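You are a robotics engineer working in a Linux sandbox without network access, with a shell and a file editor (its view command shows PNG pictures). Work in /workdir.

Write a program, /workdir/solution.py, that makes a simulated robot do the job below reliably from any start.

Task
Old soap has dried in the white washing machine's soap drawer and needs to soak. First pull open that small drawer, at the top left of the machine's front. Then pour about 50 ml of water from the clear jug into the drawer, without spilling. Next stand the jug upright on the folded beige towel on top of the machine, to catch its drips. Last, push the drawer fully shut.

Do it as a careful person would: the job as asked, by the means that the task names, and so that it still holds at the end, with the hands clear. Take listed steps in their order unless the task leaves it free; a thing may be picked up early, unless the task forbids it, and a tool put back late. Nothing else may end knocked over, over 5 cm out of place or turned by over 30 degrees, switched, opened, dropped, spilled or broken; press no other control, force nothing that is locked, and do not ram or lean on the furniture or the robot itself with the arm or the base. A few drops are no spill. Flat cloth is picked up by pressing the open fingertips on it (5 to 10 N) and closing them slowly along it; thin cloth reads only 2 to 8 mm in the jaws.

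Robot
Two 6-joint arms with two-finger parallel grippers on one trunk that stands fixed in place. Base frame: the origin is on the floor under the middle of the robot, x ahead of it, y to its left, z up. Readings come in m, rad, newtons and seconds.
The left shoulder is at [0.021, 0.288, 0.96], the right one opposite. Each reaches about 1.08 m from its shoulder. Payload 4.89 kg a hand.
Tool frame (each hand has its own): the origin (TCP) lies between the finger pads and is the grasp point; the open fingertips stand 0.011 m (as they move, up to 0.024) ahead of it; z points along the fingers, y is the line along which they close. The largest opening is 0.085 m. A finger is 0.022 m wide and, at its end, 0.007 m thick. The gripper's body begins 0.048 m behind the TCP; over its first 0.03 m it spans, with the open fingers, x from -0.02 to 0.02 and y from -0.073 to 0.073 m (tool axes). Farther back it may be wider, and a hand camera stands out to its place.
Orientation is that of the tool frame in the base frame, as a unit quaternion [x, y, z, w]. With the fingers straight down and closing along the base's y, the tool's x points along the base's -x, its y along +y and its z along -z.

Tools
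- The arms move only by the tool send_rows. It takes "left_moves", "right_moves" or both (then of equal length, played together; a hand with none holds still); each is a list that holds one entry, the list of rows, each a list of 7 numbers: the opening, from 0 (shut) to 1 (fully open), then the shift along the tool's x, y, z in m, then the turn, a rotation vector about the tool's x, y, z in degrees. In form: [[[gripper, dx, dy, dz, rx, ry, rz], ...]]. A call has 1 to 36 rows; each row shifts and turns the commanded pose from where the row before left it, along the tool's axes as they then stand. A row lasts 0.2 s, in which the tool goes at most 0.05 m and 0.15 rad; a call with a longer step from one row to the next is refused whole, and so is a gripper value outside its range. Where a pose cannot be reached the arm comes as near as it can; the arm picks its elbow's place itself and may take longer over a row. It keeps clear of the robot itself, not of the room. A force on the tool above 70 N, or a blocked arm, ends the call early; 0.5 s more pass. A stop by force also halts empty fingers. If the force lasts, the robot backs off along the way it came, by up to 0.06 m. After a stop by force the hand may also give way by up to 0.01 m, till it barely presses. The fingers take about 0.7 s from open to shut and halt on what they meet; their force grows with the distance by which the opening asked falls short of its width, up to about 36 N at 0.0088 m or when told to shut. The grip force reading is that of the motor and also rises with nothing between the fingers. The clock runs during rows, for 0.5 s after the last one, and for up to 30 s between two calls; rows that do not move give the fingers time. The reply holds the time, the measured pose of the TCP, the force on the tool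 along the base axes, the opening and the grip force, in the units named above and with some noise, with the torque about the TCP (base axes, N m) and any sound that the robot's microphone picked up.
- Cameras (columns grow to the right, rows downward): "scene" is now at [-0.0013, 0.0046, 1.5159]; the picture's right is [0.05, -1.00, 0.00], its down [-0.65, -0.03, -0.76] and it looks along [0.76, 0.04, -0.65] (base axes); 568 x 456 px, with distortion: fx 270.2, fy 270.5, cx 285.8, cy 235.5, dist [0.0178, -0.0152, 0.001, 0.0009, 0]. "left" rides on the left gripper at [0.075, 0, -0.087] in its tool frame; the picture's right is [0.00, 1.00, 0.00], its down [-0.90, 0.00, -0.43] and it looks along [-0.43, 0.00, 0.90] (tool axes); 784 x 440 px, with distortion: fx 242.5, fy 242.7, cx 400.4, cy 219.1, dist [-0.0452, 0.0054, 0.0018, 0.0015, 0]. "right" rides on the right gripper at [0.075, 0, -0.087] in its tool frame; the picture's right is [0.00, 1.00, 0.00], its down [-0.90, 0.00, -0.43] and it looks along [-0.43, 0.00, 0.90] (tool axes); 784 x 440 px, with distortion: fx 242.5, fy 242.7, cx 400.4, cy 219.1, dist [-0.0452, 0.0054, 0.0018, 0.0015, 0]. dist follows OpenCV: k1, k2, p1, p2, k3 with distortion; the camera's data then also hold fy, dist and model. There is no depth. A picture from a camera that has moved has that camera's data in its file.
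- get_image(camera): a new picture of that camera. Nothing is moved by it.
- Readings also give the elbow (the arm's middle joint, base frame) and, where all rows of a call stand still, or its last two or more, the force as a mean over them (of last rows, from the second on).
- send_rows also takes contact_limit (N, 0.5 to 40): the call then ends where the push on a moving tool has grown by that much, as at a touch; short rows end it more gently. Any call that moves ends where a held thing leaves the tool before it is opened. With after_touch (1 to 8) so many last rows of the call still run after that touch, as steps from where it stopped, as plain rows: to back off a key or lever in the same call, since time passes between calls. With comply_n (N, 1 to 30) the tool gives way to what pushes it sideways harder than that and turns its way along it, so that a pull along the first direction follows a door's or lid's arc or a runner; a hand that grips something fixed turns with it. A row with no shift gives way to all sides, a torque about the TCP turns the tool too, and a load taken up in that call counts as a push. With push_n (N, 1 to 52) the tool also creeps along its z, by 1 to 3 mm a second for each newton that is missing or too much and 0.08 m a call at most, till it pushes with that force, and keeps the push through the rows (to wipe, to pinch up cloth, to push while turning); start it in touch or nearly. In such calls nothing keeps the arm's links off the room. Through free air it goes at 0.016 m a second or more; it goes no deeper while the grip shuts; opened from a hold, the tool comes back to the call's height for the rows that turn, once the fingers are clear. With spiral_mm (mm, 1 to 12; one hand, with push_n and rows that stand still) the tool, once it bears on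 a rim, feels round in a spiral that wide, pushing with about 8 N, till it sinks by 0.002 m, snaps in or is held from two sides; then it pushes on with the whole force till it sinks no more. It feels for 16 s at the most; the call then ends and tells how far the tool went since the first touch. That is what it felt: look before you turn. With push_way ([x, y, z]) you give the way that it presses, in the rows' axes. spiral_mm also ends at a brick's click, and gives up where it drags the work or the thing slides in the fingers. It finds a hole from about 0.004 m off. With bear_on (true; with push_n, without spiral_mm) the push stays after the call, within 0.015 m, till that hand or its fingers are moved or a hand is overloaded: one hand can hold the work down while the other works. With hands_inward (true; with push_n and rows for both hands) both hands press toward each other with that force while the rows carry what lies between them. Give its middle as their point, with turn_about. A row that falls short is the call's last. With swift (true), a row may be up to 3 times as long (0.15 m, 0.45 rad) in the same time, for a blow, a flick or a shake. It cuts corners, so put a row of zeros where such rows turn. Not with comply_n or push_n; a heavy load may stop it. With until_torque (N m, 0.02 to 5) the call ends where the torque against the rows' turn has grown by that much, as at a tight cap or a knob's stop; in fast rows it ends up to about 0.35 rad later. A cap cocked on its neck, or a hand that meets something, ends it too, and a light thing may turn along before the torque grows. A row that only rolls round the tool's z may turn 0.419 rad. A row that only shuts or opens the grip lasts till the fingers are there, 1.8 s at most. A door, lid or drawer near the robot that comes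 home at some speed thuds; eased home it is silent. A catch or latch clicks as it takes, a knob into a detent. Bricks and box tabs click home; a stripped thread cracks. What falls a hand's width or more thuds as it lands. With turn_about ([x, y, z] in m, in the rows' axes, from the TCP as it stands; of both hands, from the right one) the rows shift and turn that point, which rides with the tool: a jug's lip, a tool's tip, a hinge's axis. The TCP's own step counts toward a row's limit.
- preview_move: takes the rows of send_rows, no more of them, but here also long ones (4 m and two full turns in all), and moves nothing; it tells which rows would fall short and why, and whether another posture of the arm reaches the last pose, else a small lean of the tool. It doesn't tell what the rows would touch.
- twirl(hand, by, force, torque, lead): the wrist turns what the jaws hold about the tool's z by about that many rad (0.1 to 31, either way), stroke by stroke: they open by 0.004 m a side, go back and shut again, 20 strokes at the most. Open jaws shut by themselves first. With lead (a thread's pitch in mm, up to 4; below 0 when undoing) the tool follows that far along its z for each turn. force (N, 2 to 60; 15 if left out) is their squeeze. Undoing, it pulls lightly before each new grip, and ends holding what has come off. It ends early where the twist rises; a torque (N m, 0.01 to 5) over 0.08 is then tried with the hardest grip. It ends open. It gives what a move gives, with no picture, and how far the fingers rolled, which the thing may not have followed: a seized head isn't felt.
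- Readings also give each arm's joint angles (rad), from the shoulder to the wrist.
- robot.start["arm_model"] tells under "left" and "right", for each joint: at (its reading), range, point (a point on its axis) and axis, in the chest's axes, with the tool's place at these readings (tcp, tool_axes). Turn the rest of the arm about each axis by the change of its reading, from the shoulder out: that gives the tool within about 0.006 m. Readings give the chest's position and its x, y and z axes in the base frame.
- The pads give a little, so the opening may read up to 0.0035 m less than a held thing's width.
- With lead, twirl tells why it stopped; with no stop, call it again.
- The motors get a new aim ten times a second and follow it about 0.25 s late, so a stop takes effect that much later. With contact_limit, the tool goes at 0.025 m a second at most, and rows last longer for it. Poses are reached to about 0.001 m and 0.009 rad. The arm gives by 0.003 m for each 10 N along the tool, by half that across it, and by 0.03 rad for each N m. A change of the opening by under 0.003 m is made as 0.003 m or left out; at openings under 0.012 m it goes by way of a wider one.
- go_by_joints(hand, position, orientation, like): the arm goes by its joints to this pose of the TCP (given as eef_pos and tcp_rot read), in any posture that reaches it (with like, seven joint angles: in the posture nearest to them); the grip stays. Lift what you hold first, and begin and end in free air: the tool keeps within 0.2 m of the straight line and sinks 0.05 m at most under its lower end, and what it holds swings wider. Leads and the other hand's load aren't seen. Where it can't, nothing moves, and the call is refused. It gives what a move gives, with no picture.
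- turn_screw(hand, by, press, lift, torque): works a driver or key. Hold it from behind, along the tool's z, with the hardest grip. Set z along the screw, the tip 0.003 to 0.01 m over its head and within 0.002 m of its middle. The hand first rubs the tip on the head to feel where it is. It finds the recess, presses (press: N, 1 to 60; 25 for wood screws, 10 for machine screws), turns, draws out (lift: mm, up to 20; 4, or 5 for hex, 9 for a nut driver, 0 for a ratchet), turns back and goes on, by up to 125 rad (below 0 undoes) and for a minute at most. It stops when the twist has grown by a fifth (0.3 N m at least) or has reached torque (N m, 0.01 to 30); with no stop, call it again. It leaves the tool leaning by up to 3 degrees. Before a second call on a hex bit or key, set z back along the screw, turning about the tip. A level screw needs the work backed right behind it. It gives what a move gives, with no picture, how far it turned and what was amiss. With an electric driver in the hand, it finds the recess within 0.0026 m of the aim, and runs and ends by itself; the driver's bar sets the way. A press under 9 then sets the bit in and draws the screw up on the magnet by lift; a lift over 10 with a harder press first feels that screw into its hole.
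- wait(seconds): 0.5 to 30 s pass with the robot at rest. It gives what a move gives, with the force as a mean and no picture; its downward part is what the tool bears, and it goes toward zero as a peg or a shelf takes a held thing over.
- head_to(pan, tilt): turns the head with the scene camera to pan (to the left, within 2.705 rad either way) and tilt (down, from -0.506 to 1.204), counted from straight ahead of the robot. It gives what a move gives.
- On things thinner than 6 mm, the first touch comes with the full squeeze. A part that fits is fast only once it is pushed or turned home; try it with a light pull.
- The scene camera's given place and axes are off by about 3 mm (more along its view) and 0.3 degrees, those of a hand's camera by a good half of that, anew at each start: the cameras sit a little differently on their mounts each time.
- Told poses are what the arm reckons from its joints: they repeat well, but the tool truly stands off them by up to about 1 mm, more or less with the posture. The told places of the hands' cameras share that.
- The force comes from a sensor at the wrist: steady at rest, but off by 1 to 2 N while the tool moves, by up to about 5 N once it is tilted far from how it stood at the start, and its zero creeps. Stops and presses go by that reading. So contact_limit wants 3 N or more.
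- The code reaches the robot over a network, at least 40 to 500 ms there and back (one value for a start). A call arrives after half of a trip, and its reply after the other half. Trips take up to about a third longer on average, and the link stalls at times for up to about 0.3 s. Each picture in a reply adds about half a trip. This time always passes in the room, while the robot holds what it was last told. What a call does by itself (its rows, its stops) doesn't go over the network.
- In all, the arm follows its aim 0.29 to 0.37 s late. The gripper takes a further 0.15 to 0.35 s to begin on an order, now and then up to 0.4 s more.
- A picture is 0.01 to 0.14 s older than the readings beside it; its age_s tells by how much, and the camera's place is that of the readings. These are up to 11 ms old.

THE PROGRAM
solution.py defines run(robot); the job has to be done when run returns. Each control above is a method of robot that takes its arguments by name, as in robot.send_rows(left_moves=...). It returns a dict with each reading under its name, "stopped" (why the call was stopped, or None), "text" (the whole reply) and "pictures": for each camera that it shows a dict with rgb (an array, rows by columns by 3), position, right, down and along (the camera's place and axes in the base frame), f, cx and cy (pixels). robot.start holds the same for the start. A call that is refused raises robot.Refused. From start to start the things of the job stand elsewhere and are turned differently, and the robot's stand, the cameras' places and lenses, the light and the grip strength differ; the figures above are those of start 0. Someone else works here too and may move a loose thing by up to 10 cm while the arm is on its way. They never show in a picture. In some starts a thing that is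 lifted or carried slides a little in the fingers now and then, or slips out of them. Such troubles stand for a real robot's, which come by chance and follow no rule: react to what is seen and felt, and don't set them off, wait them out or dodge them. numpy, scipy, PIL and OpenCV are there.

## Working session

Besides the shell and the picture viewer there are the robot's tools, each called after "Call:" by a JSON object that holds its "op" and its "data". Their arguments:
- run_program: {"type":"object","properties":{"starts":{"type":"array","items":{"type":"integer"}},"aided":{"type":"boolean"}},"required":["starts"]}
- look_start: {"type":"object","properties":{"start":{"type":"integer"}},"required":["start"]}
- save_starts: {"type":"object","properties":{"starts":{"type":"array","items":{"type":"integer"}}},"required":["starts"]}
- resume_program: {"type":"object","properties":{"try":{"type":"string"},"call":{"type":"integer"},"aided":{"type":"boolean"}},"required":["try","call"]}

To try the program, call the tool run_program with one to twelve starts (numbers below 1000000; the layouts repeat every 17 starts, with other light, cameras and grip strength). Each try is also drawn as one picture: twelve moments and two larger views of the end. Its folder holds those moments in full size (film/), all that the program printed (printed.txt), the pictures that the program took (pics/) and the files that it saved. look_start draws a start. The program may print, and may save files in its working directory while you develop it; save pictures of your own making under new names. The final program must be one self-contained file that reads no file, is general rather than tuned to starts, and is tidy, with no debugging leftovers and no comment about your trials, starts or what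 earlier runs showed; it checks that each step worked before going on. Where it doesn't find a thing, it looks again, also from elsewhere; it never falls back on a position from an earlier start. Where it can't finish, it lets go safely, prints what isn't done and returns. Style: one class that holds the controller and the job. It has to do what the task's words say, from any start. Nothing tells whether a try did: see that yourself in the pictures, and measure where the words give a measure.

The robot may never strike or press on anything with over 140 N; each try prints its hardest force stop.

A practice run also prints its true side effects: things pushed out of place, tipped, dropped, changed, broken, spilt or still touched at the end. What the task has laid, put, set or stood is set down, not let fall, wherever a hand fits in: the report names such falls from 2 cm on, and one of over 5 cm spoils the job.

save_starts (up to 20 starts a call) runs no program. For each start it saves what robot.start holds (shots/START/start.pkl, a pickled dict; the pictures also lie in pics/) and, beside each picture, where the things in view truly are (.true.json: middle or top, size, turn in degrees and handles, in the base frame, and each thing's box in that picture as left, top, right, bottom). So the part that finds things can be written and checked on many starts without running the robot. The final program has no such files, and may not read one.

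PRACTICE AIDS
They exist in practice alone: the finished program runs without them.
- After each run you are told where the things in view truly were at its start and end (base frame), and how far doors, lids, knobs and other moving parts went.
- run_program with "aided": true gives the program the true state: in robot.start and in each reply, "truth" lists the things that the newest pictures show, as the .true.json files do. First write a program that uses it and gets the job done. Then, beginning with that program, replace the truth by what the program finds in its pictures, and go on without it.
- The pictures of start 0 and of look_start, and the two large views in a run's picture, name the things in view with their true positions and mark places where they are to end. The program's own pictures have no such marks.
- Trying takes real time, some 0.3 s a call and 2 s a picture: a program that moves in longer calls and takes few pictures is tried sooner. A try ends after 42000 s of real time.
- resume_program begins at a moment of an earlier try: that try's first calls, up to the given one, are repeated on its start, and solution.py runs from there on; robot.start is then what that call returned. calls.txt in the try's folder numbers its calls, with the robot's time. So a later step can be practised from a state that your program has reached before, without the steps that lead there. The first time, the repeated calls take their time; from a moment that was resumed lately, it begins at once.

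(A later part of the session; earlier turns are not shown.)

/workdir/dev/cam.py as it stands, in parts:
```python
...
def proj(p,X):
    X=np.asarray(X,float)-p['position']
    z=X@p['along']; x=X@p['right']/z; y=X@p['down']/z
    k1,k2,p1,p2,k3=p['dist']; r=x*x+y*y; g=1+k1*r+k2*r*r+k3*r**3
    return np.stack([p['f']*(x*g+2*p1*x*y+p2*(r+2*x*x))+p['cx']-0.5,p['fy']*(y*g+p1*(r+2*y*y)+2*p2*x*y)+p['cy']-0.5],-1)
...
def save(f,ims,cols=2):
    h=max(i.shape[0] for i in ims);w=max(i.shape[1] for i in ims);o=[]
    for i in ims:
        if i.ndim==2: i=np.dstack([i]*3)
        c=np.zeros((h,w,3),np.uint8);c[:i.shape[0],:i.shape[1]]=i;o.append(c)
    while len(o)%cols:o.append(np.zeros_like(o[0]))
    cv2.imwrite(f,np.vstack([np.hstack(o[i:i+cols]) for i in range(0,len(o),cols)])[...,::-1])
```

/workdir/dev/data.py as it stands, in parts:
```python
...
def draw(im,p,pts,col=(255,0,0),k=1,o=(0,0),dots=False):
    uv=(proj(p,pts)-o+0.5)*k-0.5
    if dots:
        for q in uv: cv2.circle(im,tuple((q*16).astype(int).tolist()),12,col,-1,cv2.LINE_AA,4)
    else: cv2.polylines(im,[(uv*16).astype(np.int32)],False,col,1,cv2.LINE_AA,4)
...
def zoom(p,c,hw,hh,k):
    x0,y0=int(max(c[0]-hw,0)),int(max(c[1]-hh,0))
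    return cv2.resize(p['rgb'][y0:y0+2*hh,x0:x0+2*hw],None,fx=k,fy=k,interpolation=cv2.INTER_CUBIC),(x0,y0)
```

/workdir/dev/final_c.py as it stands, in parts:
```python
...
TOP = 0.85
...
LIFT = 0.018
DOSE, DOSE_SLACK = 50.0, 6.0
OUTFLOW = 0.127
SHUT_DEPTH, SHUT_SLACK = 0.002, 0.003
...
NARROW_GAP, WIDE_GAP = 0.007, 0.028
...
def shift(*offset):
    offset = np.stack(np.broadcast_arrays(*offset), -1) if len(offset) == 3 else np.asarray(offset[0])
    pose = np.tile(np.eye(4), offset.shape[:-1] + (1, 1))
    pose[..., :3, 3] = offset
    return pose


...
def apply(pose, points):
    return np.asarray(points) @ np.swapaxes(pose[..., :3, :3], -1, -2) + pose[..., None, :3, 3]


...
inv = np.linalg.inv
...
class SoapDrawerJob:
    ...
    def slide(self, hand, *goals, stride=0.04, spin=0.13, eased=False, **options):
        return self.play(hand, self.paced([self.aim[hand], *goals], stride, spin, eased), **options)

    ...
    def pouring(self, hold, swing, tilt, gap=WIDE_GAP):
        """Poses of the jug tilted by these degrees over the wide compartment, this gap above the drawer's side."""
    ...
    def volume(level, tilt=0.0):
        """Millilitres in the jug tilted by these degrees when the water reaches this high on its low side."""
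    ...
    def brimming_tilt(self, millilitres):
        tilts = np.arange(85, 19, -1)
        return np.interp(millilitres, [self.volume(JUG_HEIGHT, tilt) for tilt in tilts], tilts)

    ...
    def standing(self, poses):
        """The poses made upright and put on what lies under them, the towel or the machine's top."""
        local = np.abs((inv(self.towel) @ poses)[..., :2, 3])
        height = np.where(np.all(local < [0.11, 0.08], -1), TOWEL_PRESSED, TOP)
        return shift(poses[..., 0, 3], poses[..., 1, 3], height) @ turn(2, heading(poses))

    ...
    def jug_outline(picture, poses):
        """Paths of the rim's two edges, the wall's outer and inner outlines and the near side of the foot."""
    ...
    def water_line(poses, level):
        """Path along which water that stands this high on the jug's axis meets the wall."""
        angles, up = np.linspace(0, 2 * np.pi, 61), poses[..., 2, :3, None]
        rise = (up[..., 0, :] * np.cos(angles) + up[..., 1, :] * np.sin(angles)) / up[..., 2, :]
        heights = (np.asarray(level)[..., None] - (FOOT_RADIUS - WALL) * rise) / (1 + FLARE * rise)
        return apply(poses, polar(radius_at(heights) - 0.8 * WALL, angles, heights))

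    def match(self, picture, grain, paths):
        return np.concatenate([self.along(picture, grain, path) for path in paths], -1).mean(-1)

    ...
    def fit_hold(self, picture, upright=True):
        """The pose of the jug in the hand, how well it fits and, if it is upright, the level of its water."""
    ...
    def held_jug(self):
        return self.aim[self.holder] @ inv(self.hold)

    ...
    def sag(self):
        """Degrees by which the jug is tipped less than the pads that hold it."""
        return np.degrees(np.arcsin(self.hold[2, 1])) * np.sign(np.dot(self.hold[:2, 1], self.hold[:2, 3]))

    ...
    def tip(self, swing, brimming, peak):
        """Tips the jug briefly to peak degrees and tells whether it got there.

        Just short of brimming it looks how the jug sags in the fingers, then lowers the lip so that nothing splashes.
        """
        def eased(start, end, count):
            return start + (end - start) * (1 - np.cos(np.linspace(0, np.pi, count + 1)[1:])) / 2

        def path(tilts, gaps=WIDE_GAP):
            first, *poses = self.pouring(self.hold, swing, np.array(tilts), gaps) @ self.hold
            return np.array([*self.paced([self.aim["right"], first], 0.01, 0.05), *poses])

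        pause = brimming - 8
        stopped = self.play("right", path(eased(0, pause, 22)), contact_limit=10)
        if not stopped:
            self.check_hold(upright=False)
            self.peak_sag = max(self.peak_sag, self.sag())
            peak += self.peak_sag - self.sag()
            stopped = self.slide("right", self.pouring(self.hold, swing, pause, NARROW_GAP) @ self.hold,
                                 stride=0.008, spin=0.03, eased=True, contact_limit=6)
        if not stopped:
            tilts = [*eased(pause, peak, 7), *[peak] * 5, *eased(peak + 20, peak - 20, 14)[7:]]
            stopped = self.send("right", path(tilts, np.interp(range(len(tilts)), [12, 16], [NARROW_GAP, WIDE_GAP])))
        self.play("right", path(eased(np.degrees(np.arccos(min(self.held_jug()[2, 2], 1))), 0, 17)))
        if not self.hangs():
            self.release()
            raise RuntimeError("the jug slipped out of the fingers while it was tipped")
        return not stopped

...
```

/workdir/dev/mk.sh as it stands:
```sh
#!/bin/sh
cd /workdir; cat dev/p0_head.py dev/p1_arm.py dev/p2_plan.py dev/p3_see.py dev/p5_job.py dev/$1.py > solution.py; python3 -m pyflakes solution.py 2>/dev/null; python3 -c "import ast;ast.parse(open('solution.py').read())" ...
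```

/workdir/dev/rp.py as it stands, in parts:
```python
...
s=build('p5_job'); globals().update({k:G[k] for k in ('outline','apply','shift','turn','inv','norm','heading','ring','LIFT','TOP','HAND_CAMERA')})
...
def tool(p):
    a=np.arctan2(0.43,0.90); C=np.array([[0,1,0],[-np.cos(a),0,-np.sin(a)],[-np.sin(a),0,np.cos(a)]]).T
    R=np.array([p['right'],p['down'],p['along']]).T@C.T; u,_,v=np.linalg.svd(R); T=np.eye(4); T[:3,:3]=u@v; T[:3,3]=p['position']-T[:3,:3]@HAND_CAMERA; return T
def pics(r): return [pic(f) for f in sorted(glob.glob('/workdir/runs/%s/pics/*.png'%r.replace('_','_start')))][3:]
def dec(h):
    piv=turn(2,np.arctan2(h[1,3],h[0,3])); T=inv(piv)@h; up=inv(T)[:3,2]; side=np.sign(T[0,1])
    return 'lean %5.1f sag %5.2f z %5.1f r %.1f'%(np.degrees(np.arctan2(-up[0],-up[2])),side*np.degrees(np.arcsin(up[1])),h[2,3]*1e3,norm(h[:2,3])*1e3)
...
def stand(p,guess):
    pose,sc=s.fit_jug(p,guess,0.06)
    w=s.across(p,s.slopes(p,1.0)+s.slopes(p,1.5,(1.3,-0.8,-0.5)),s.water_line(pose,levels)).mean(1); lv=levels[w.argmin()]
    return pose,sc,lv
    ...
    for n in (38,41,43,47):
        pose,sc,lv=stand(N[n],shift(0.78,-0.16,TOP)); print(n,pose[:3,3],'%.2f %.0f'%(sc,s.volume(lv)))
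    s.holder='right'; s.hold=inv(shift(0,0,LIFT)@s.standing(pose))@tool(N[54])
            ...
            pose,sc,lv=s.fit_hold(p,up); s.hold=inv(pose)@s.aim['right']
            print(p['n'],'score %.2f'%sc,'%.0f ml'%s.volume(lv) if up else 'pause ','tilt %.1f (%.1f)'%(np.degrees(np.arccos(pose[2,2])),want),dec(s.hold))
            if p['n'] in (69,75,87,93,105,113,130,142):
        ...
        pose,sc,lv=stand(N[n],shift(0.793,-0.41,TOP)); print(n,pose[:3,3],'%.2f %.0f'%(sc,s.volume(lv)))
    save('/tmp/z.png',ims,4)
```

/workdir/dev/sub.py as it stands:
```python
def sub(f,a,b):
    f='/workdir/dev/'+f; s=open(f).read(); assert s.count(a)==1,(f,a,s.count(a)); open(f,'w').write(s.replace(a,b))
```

View /workdir/runs/028_start66/film.png

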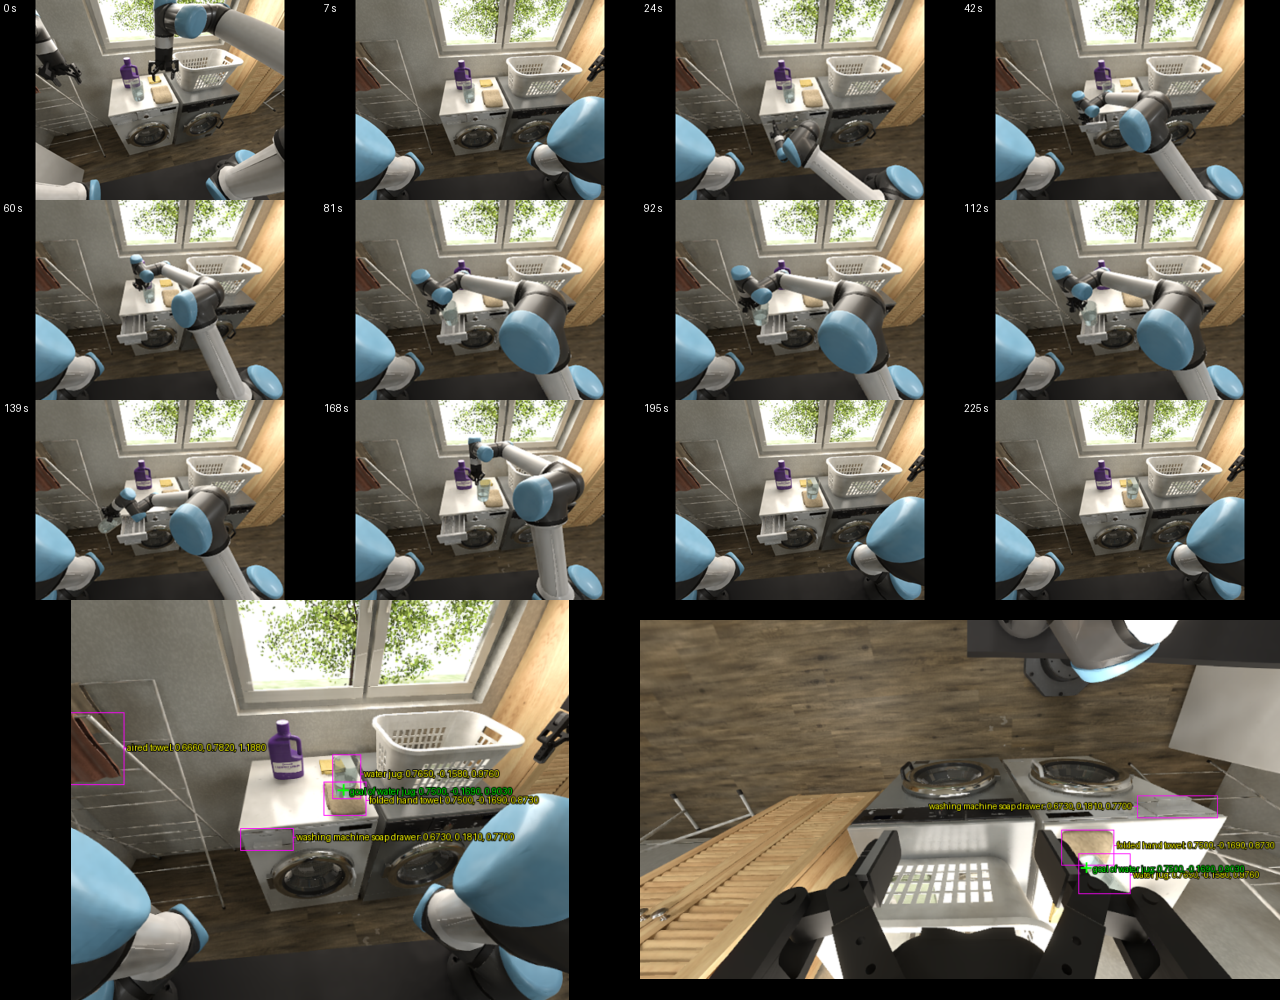

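```bash
cd /workdir/dev && cat off.py | head -40; cat > rp4.py <<'EOF'
from rp import *
run,jug,towel,end=eval(sys.argv[1])
P=pics(run); R=[p for p in P if p['camera']=='right']; s.towel=shift(*towel,TOP); ims=[]
for p in R[3:7]:
    pose,sc,lv=stand(p,shift(*jug,TOP)); print(p['n'],pose[:3,3],'%.2f %.0f'%(sc,s.volume(lv)))
p=R[7]; pose,sc,lv=stand(p,s.standing(pose)); print(p['n'],pose[:3,3],'%.2f %.0f'%(sc,s.volume(lv)))
s.holder='right'; s.hold=inv(shift(0,0,LIFT)@s.standing(pose))@tool(R[8])
for p in R[8:-3]:
    s.aim={'right':tool(p)}; up=s.held_jug()[2,2]>0.9; want=np.degrees(np.arccos(s.held_jug()[2,2]))
    pose,sc,lv=s.fit_hold(p,up); s.hold=inv(pose)@s.aim['right']
    print(p['n'],'score %.2f'%sc,'%.0f ml brim %.1f'%(s.volume(lv),s.brimming_tilt(s.volume(lv))) if up else 'pause ','tilt %.1f (%.1f)'%(np.degrees(np.arccos(pose[2,2])),want),dec(s.hold),'%.2f'%s.sag())
    c=proj(p,apply(pose,[[0,0,0.12]]))[0]; im,o=zoom(p,c,160,150,1.5)
    for path in s.jug_outline(p,pose): draw(im,p,path,col=(255,0,0),k=1.5,o=o,dots=True)
    if up: draw(im,p,s.water_line(pose,lv)[::2],col=(0,0,255),k=1.5,o=o,dots=True)
    cv2.putText(im,str(p['n']),(5,20),0,0.7,(255,255,0),2)
    ims.append(cv2.copyMakeBorder(im,0,450-im.shape[0],0,480-im.shape[1],0))
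for p in R[-3:-1]:
    pose,sc,lv=stand(p,shift(*end,TOP)); print(p['n'],pose[:3,3],'%.2f %.0f'%(sc,s.volume(lv)))
save('/tmp/z.png',[ims[i] for i in eval(sys.argv[2])],3)
EOF
OMP_NUM_THREADS=1 python3 rp4.py "'028_66',(0.775,0.051),(0.75,-0.169),(0.765,-0.158)" "[4,5,8,9,10,13]"
```

```text
from data import *
import time
G={}
def build(*parts):
    src=''.join(open('/workdir/dev/%s.py'%n).read() for n in ('p0_head','p1_arm','p2_plan','p3_see')+parts)
    exec(compile(src,'all','exec'),G); C=G['SoapDrawerJob']; s=C.__new__(C); s.random=np.random.default_rng(0); s.machine=s.jug=s.towel=s.bottle=None; s.opening=0; return s
def use(s,d):
    s.state=d['state']; s.aim=d['aim']; s.grip=d['grip']; s.hold=d['hold']; s.holder=d['holder']
    return dict(d['pic'],camera='scene' if d['pic']['rgb'].shape[1]<600 else 'right')
def shot(r,n): return pickle.load(open(glob.glob('/workdir/runs/%s/shot_%02d_*.pkl'%(r.replace('_','_start'),n))[0],'rb'))
def restore(s,d):
    p=use(s,d)
    for k in ('machine','jug','towel','bottle','opening'): setattr(s,k,d[k])
    return d['pic'] if 'camera' in d['pic'] else p
36 [0.7637 0.0385 0.8499] 0.53 788
38 [0.7547 0.0362 0.8558] 0.82 487
41 [0.7539 0.0389 0.8552] 0.76 490
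43 [0.755  0.0402 0.8532] 0.68 488
47 [0.7553 0.04   0.8519] 0.78 480
54 score 0.79 477 ml brim 60.6 tilt 0.6 (nan) lean  13.5 sag -1.42 z 136.2 r 49.3 -1.42
61 score 0.54 476 ml brim 60.6 tilt 0.1 (0.4) lean  13.1 sag -1.57 z 136.2 r 49.6 -1.57
63 score 0.54 477 ml brim 60.6 tilt 0.1 (0.1) lean  13.1 sag -1.60 z 136.2 r 49.6 -1.60
66 score 0.54 476 ml brim 60.6 tilt 0.2 (0.1) lean  13.0 sag -1.69 z 136.1 r 49.5 -1.69
68 score 0.55 477 ml brim 60.6 tilt 0.1 (0.2) lean  13.0 sag -1.63 z 136.2 r 49.5 -1.63
74 score 0.65 pause  tilt 52.1 (52.8) lean   9.3 sag -0.95 z 140.1 r 50.0 -0.95
82 score 0.52 438 ml brim 62.2 tilt 3.8 (0.2) lean   8.7 sag -4.87 z 140.7 r 50.6 -4.87
84 score 0.53 438 ml brim 62.2 tilt 4.0 (3.8) lean   8.7 sag -5.01 z 140.6 r 50.4 -5.01
86 score 0.54 434 ml brim 62.4 tilt 4.3 (4.0) lean   8.4 sag -5.29 z 140.1 r 50.2 -5.29
90 score 0.52 437 ml brim 62.3 tilt 0.3 (0.4) lean   8.7 sag -5.19 z 140.4 r 50.3 -5.19
95 score 0.67 pause  tilt 50.1 (54.3) lean   8.4 sag -0.93 z 140.4 r 49.9 -0.93
102 score 0.44 416 ml brim 63.2 tilt 8.1 (0.1) lean   0.1 sag -1.11 z 162.2 r 51.1 -1.11
105 score 0.47 402 ml brim 63.8 tilt 8.4 (8.1) lean  -0.2 sag -1.05 z 159.1 r 51.0 -1.05
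107 score 0.48 402 ml brim 63.8 tilt 8.4 (8.4) lean  -0.1 sag -1.05 z 159.2 r 51.1 -1.05
116 score 0.62 403 ml brim 63.8 tilt 1.7 (0.5) lean  -0.3 sag -2.24 z 158.7 r 51.9 -2.24
127 [ 0.7436 -0.1699  0.9012] 0.73 424
129 [ 0.7422 -0.1676  0.9015] 0.65 428/workdir/dev/rp4.py:9: RuntimeWarning: invalid value encountered in arccos
  s.aim={'right':tool(p)}; up=s.held_jug()[2,2]>0.9; want=np.degrees(np.arccos(s.held_jug()[2,2]))
```

View /tmp/z.png

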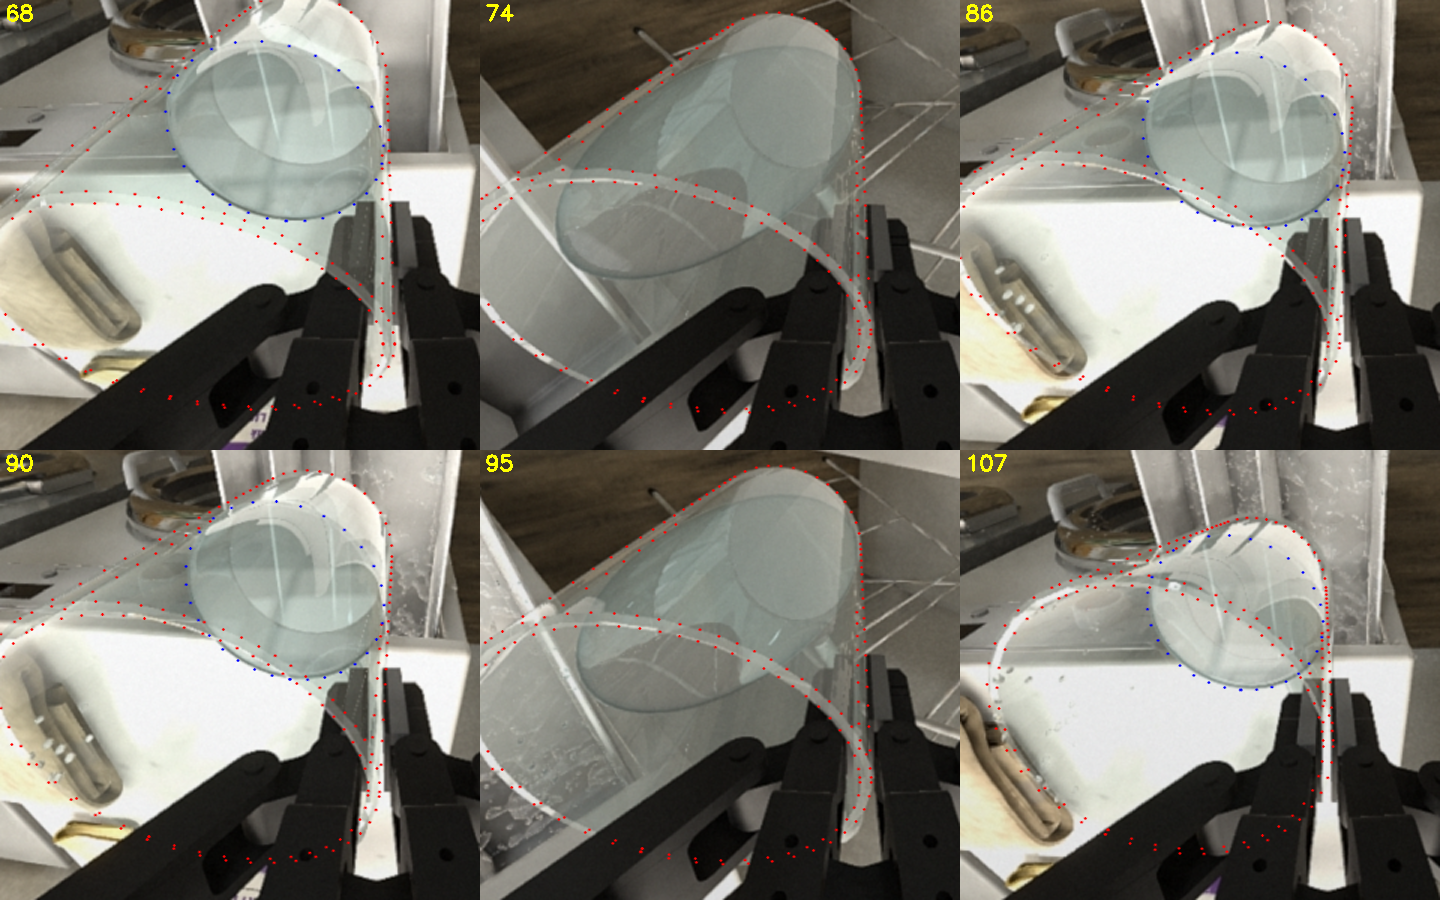

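```bash
cd /workdir && python3 - <<'EOF'
import glob,re
for f in sorted(glob.glob('runs/0[12]*/printed.txt')):
    out=[];t=0;w=0
    for l in open(f):
        m=re.match(r'\s+[rl] t([\d.]+).* w ([\d.]+)',l)
        if m: t=float(m.group(1)); w=float(m.group(2))
        m=re.match(r'\s+weight \S+ \((\S+)\) grip (\S+)',l)
        if m and float(m.group(2))>1: out.append('t%.0f:g%.0f/w%.1f'%(t,float(m.group(2)),w*1e3))
        m=re.match(r' HOLD.* z (\S+)',l)
        if m:
            z='z%.0f'%(float(m.group(1))*1e3)
            if not out or out[-1]!=z: out.append(z)
        if l.startswith('> tip'): out.append('TIP')
        if l.startswith('> take'): out.append('TAKE')
    zs=[int(o[1:]) for o in out if o[0]=='z']
    if zs and max(zs)-min(zs)>2: print(f.split('/')[1],' '.join(out)[:900],'\n')
EOF
```

```text
013_start19 TAKE t67:g19/w4.7 z134 t81:g18/w4.7 z133 TIP z133 t101:g18/w4.4 z133 t130:g18/w4.4 z136 t130:g18/w4.4 t136:g18/w4.4 t138:g18/w4.4 

013_start20 TAKE t83:g19/w5.9 z134 t94:g19/w5.9 z133 t98:g20/w5.9 z130 z133 z135 z136 TIP z136 t130:g18/w5.6 z135 t159:g19/w5.9 z134 t159:g20/w5.9 t167:g20/w5.6 t170:g19/w5.9 t173:g19/w5.6 t176:g20/w5.6 t179:g19/w5.6 t182:g19/w5.6 t185:g19/w5.6 

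013_start21 TAKE t68:g35/w5.7 z136 t78:g35/w5.7 z136 TIP z138 t100:g34/w5.1 z138 t125:g35/w5.1 z139 t125:g34/w5.1 t131:g34/w5.1 t133:g34/w5.1 t136:g34/w4.9 t138:g34/w4.9 

013_start25 TAKE t66:g26/w5.3 z135 t77:g25/w5.3 z135 TIP z135 t96:g25/w4.9 z136 t104:g26/w4.9 z137 TIP z136 t118:g25/w4.9 z137 t141:g24/w3.8 z138 t145:g24/w3.8 z138 t145:g24/w3.8 t151:g25/w3.8 t153:g24/w3.8 

013_start26 TAKE t68:g23/w7.2 z134 t80:g23/w6.0 z142 t85:g23/w6.0 z144 z143 z144 z143 TIP 

013_start27 TAKE t77:g39/w6.4 z138 t93:g39/w5.9 z137 TIP z137 t116:g39/w5.3 z137 t128:g39/w5.3 z137 TIP z138 t144:g39/w4.8 z137 t172:g38/w5.3 z135 t172:g38/w5.3 t180:g38/w4.8 t182:g39/w4.8 

013_start29 TAKE t72:g42/w6.4 z140 t80:g43/w6.4 z139 t80:g43/w6.4 t86:g42/w6.4 t88:g43/w6.4 TAKE t120:g42/w5.6 z140 t128:g42/w5.6 z140 TIP z140 t147:g43/w5.6 z142 TIP z140 t166:g42/w5.6 z143 t190:g42/w5.6 z138 t190:g42/w5.6 t196:g42/w5.6 t198:g42/w5.6 

013_start31 TAKE t76:g23/w4.3 z134 t80:g24/w7.6 TAKE t107:g24/w5.9 z134 t116:g25/w5.9 z135 TIP z134 t139:g24/w5.9 z135 t164:g24/w5.9 z140 t164:g24/w5.9 t170:g24/w5.9 t173:g24/w5.9 t175:g25/w5.6 

014_start1 TAKE t69:g30/w5.6 z136 t81:g29/w5.6 z136 z137 z136 z137 z134 z137 z134 z135 z134 

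014_start10 TAKE t66:g37/w6.8 z138 t82:g37/w6.8 z138 z137 z138 z139 z138 z140 z138 

014_start3 TAKE t66:g26/w5.3 z135 t76:g25/w5.3 z137 z138 z141 

014_start8 TAKE t75:g20/w4.4 z138 t80:g20/w4.0 z143 t89:g19/w4.0 z142 z144 z145 z144 z145 z144 z146 z144 

019_start40 TAKE t66:g24/w6.5 z137 t80:g22/w5.1 z149 t90:g22/w5.1 z152 t90:g21/w5.1 t96:g21/w5.1 t98:g22/w5.1 TAKE t120:g21/w4.3 z137 t129:g21/w4.3 z137 TIP z139 t155:g20/w3.5 z140 t185:g20/w3.5 z138 t204:g19/w3.5 z138 t204:g20/w3.5 t209:g20/w3.5 t211:g20/w3.5 

019_start42 TAKE t84:g28/w4.4 z137 t95:g29/w4.4 z138 TIP z136 t126:g28/w4.4 z138 t152:g28/w4.0 z139 t159:g28/w4.0 z139 t159:g28/w4.0 t167:g29/w4.0 t170:g28/w4.0 

019_start45 TAKE t73:g22/w6.4 z135 t88:g21/w6.4 z137 TIP z140 t116:g22/w6.0 z145 z146 z145 t128:g21/w6.0 z144 t134:g22/w6.0 z145 TIP z145 t156:g22/w6.0 z145 t183:g22/w6.0 z144 t183:g22/w6.0 t190:g22/w6.0 t192:g21/w6.0 

020_start46 TAKE t95:g28/w7.7 z139 t105:g28/w7.7 z139 t105:g28/w7.7 t112:g27/w7.7 t115:g28/w7.7 TAKE t153:g27/w5.3 z137 t164:g26/w4.4 z137 t168:g26/w4.4 z138 TIP z138 t202:g26/w4.4 z138 t234:g25/w3.5 z141 t234:g25/w3.5 t240:g25/w3.5 t243:g24/w3.5 

020_start47 TAKE t65:g19/w6.1 z136 t75:g20/w6.4 z137 t79:g20/w6.7 z137 TIP z138 t107:g19/w6.1 z139 t134:g20/w6.1 z138 t134:g20/w6.1 t140:g20/w6.1 t142:g20/w6.1 t144:g20/w6.1 t146:g20/w6.1 

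020_start49 TAKE t77:g25/w5.6 z138 t94:g24/w4.8 z140 TIP z142 t126:g21/w2.9 z146 z145 z146 t160:g21/w2.9 z155 t160:g22/w2.9 t167:g22/w2.9 t169:g22/w2.9 

022_start3 TAKE TAKE t81:g26/w5.7 z136 t92:g26/w5.7 z137 t117:g26/w5.7 z136 t123:g24/w4.2 z141 t123:g24/w4.2 t128:g24/w4.2 t130:g24/w4.2 

026_start53 z134 TIP z135 t130:g21/w4.8 z135 TIP z135 t163:g21/w4.8 z135 t175:g20/w4.8 z136 TIP z135 t202:g20/w4.8 z136 t214:g20/w4.8 z136 TIP z137 t240:g20/w4.8 z137 
```

```bash
cd /workdir && python3 - <<'EOF'
import cv2,numpy as np
ims=[]
for n in (61,68,74,82,86,90,95,102,107,116):
    im=cv2.imread('runs/028_start66/pics/%03d_right.png'%n)[255:400,360:440]
    im=cv2.resize(np.clip(255*(im/255.)**0.6,0,255).astype(np.uint8),None,fx=3.4,fy=3.4,interpolation=cv2.INTER_CUBIC); cv2.putText(im,str(n),(5,20),0,0.7,(0,255,255),2); ims.append(im)
cv2.imwrite('/tmp/f.png',np.vstack([np.hstack(ims[:5]),np.hstack(ims[5:])]))
EOF
```

```text
(no output)
```

View /tmp/f.png

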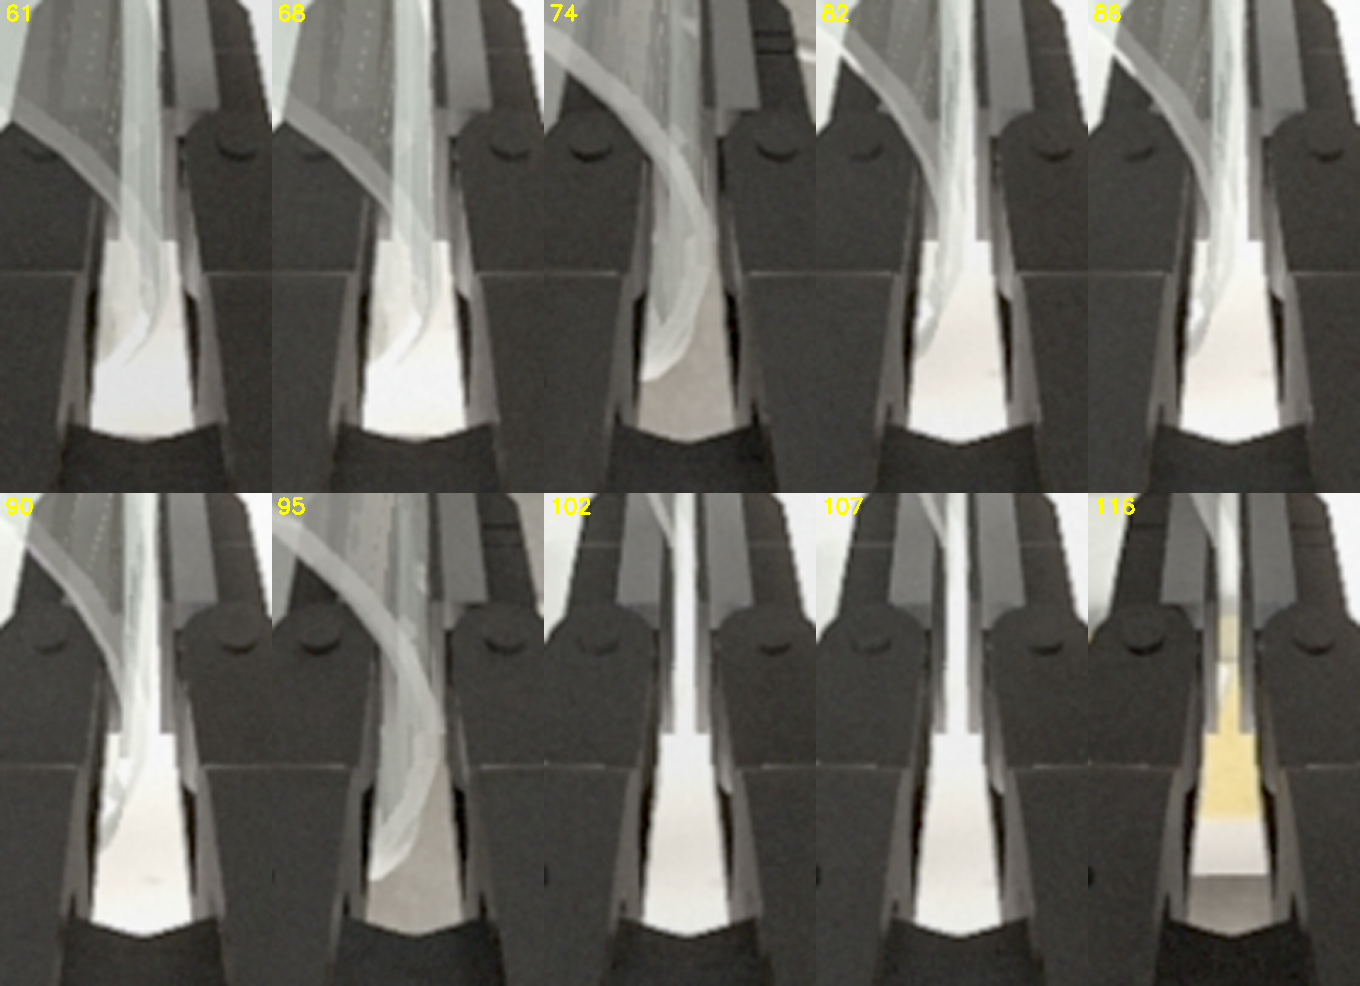

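```bash
cd /workdir && python3 - <<'EOF'
import cv2,numpy as np
ims=[]
for n in (90,102,116,143):
    im=cv2.imread('runs/028_start66/pics/%03d_right.png'%n); cv2.putText(im,str(n),(5,20),0,0.7,(0,255,255),2); ims.append(im)
cv2.imwrite('/tmp/f.png',np.vstack([np.hstack(ims[:2]),np.hstack(ims[2:])]))
EOF
```

```text
(no output)
```

View /tmp/f.png

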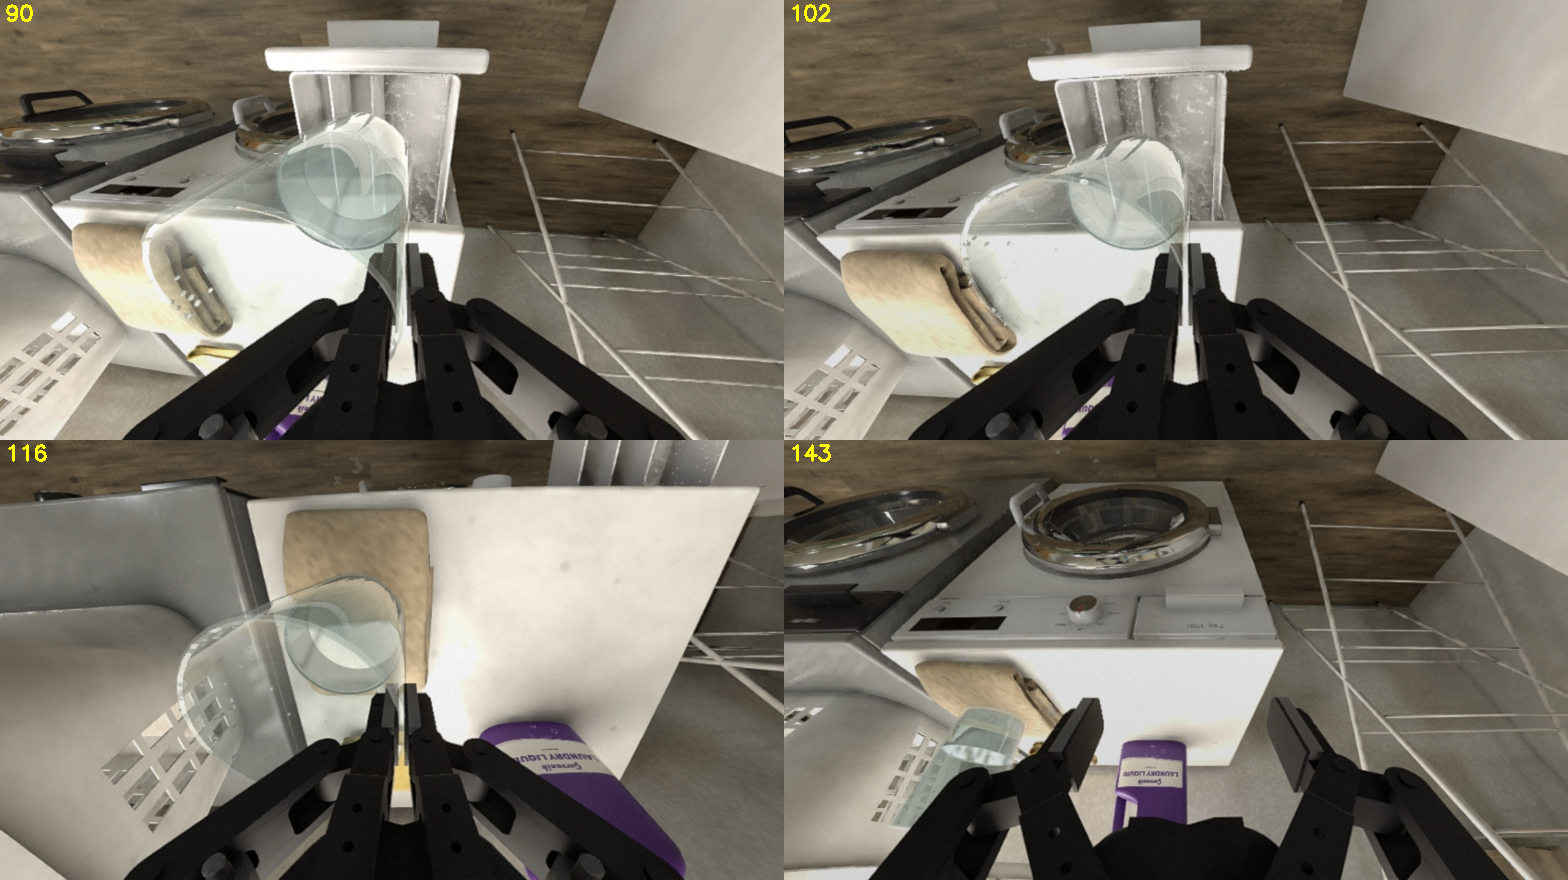

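```bash
cd /workdir/dev && cat > rp5.py <<'EOF'
from rp import *
D={'028_64':((0.737,0.13),(0.815,-0.165),(0.8,-0.154)),'028_65':((0.74,0.142),(0.805,-0.083),(0.808,-0.067)),'028_67':((0.814,0.149),(0.81,-0.144),(0.789,-0.148)),
   '028_68':((0.739,0.032),(0.75,-0.25),(0.774,-0.245)),'028_79':((0.834,0.076),(0.748,-0.3),(0.726,-0.293))}
for run in sys.argv[1:]:
    jug,towel,end=D[run]
    P=pics(run); R=[p for p in P if p['camera']=='right']; s.towel=shift(*towel,TOP); print('==',run)
    o=[]
    for p in R[4:6]:
        pose,sc,lv=stand(p,shift(*jug,TOP)); o.append('%.0f(%.2f)'%(s.volume(lv),sc))
    p=R[7]; pose,sc,lv=stand(p,s.standing(pose)); print(' before',o)
    s.holder='right'; s.hold=inv(shift(0,0,LIFT)@s.standing(pose))@tool(R[8])
    for p in R[8:-3]:
        s.aim={'right':tool(p)}; up=s.held_jug()[2,2]>0.9
        pose,sc,lv=s.fit_hold(p,up); s.hold=inv(pose)@s.aim['right']
        print(' ',p['n'],'%.2f'%sc,'%.0f ml'%s.volume(lv) if up else 'pause ',dec(s.hold))
    o=[]
    for p in R[-3:-1]:
        pose,sc,lv=stand(p,shift(*end,TOP)); o.append('%.0f(%.2f)'%(s.volume(lv),sc))
    print(' after',o)
EOF
export OMP_NUM_THREADS=1; (python3 rp5.py 028_64 028_65 028_67 > /tmp/a.txt &  python3 rp5.py 028_68 028_79 > /tmp/b.txt; wait); cat /tmp/a.txt /tmp/b.txt
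```

```text
== 028_64
 before ['412(0.88)', '420(0.85)']
  54 0.66 409 ml lean  14.0 sag -0.91 z 137.5 r 51.5
  60 0.68 418 ml lean  13.6 sag -1.36 z 136.2 r 50.4
  62 0.68 418 ml lean  13.6 sag -1.37 z 136.2 r 50.4
  64 0.68 418 ml lean  13.6 sag -1.38 z 136.2 r 50.4
  67 0.69 419 ml lean  13.6 sag -1.39 z 136.2 r 50.4
  72 0.60 pause  lean  13.6 sag -0.88 z 136.5 r 50.5
  80 0.60 368 ml lean   9.1 sag -1.80 z 139.6 r 51.6
  82 0.60 369 ml lean   9.1 sag -1.99 z 139.6 r 51.8
  85 0.59 368 ml lean   9.0 sag -2.42 z 138.7 r 51.0
  94 0.59 362 ml lean   8.7 sag -3.40 z 138.3 r 50.9
 after ['365(0.78)', '370(0.69)']
== 028_65
 before ['471(0.73)', '478(0.83)']
  54 0.65 467 ml lean  23.7 sag -1.22 z 136.6 r 49.6
  60 0.63 465 ml lean  23.4 sag -1.04 z 136.4 r 49.6
  62 0.64 464 ml lean  23.4 sag -1.04 z 136.4 r 49.6
  64 0.63 464 ml lean  23.4 sag -1.04 z 136.4 r 49.6
  67 0.64 464 ml lean  23.4 sag -0.97 z 136.5 r 49.5
  72 0.65 pause  lean  23.4 sag -0.40 z 136.8 r 49.8
  80 0.57 411 ml lean  23.4 sag -0.97 z 136.6 r 49.8
  82 0.56 411 ml lean  23.4 sag -0.97 z 136.6 r 49.8
  85 0.56 412 ml lean  23.3 sag -1.14 z 136.5 r 49.9
  93 0.75 414 ml lean  23.4 sag -1.10 z 136.6 r 49.5
 after ['411(0.75)', '423(0.69)']
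== 028_67
 before ['424(0.75)', '411(0.75)']
  54 0.61 411 ml lean  24.0 sag -0.77 z 138.4 r 48.6
  61 0.59 418 ml lean  23.9 sag -0.66 z 138.2 r 47.9
  63 0.60 418 ml lean  23.8 sag -0.66 z 138.2 r 47.9
  66 0.60 417 ml lean  23.8 sag -0.65 z 138.2 r 47.9
  68 0.59 418 ml lean  23.8 sag -0.64 z 138.2 r 47.9
  74 0.59 pause  lean  23.8 sag -0.20 z 138.4 r 48.1
  82 0.57 363 ml lean  20.0 sag -0.67 z 139.2 r 48.5
  84 0.60 362 ml lean  19.9 sag -0.63 z 139.2 r 48.5
  86 0.59 362 ml lean  19.9 sag -0.63 z 139.2 r 48.5
  96 0.70 369 ml lean  18.4 sag -0.75 z 139.1 r 48.1
 after ['371(0.70)', '371(0.76)']
== 028_68
 before ['499(0.85)', '493(0.77)']
  55 0.74 487 ml lean  13.4 sag -1.19 z 132.3 r 49.2
  61 0.63 495 ml lean  13.4 sag -1.12 z 132.5 r 49.3
  63 0.63 495 ml lean  13.5 sag -1.06 z 132.6 r 49.3
  65 0.63 495 ml lean  13.4 sag -1.12 z 132.5 r 49.3
  68 0.64 495 ml lean  13.4 sag -1.11 z 132.5 r 49.3
  73 0.69 pause  lean  13.5 sag -0.67 z 133.1 r 50.1
  81 0.64 444 ml lean  13.2 sag -1.02 z 132.6 r 49.3
  83 0.64 444 ml lean  13.1 sag -1.06 z 132.6 r 49.3
  86 0.64 445 ml lean  13.1 sag -1.12 z 132.5 r 49.3
  95 0.64 440 ml lean  13.1 sag -1.13 z 132.6 r 49.2
 after ['450(0.67)', '448(0.74)']
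== 028_79
 before ['471(0.81)', '472(0.86)']
  53 0.52 543 ml lean  23.5 sag -1.12 z 135.1 r 48.7
  61 0.54 461 ml lean  23.4 sag -0.54 z 135.6 r 48.5
  63 0.55 461 ml lean  23.3 sag -0.54 z 135.6 r 48.4
  65 0.54 461 ml lean  23.3 sag -0.55 z 135.5 r 48.4
  68 0.53 461 ml lean  23.4 sag -0.56 z 135.5 r 48.5
  73 0.55 pause  lean  23.3 sag -0.41 z 135.5 r 49.1
  81 0.49 416 ml lean  23.1 sag -0.74 z 135.7 r 48.9
  83 0.49 416 ml lean  23.1 sag -0.76 z 135.6 r 48.9
  86 0.48 414 ml lean  23.0 sag -0.76 z 135.4 r 48.9
  95 0.68 416 ml lean  23.1 sag -1.07 z 135.3 r 48.7
 after ['426(0.67)', '429(0.69)']
```

```bash
cd /workdir/dev && cat > e31.py <<'EOF'
from sub import sub
sub('p0_head.py', 'DOSE, DOSE_SLACK = 50.0, 6.0\n', 'DOSE, DOSE_SLACK = 50.0, 9.0\n')
sub('p5_job.py', '''        Just short of brimming it looks how the jug sags in the fingers, then lowers the lip so that nothing splashes.
''', '''        Just short of brimming it looks how the jug sags in the fingers, then lowers the lip so that nothing splashes.
        It breaks off if the fingers close further after that look, for then the jug has slid in them.
''')
sub('p5_job.py', '''            peak += self.peak_sag - self.sag()
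            stopped = self.slide("right", self.pouring(self.hold, swing, pause, NARROW_GAP) @ self.hold,
                                 stride=0.008, spin=0.03, eased=True, contact_limit=6)
''', '''            peak += self.peak_sag - self.sag()
            width = self.state["right_width"]
            stopped = self.slide("right", self.pouring(self.hold, swing, pause, NARROW_GAP) @ self.hold,
                                 stride=0.008, spin=0.03, eased=True, contact_limit=6)
            stopped = stopped or self.state["right_width"] < width - 0.00085
''')
EOF
python3 e31.py && cd /workdir && dev/mk.sh tail && diff dev/final_c.py solution.py; cp solution.py dev/final_d.py; python3 -c "import solution"; awk 'length>120' solution.py | wc -l
echo "width before / after the lowering move in the logged tips:"; for f in runs/0{19,20,22,23,26}*/printed.txt; do python3 - "$f" <<'EOF'
import re,sys
w=None;o=[]
for l in open(sys.argv[1]):
    m=re.match(r'\s+r t([\d.]+).* w ([\d.]+) (.*)',l)
    if m:
        if "'contact_limit': 6}" in m.group(3): o.append('%.1f>%.1f'%(w*1e3,float(m.group(2))*1e3))
        w=float(m.group(2))
if o: print(sys.argv[1].split('/')[1],*o,end=' | ')
EOF
done
```

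```text
 1186  6830 60097 solution.py
23c23
< DOSE, DOSE_SLACK = 50.0, 6.0
---
> DOSE, DOSE_SLACK = 50.0, 9.0
1077a1078
>         It breaks off if the fingers close further after that look, for then the jug has slid in them.
1091a1093
>             width = self.state["right_width"]
1093a1096
>             stopped = stopped or self.state["right_width"] < width - 0.00085
0
width before / after the lowering move in the logged tips:
019_start34 4.3>4.3 | 019_start35 5.3>5.3 | 019_start36 5.6>5.6 | 019_start37 4.8>4.8 | 019_start38 4.4>4.4 | 019_start39 5.3>5.3 | 019_start40 3.5>3.5 | 019_start41 4.7>4.7 | 019_start42 4.4>4.4 | 019_start43 7.2>7.2 | 019_start44 6.3>6.3 | 019_start45 6.4>6.4 6.0>6.0 | 020_start46 4.4>4.4 | 020_start47 5.1>5.1 | 020_start48 6.4>6.4 | 020_start49 3.6>3.6 | 020_start50 6.0>6.0 | 020_start51 4.8>4.8 | 026_start53 5.2>5.2 4.8>4.8 4.8>4.8 4.8>5.2 | 
```

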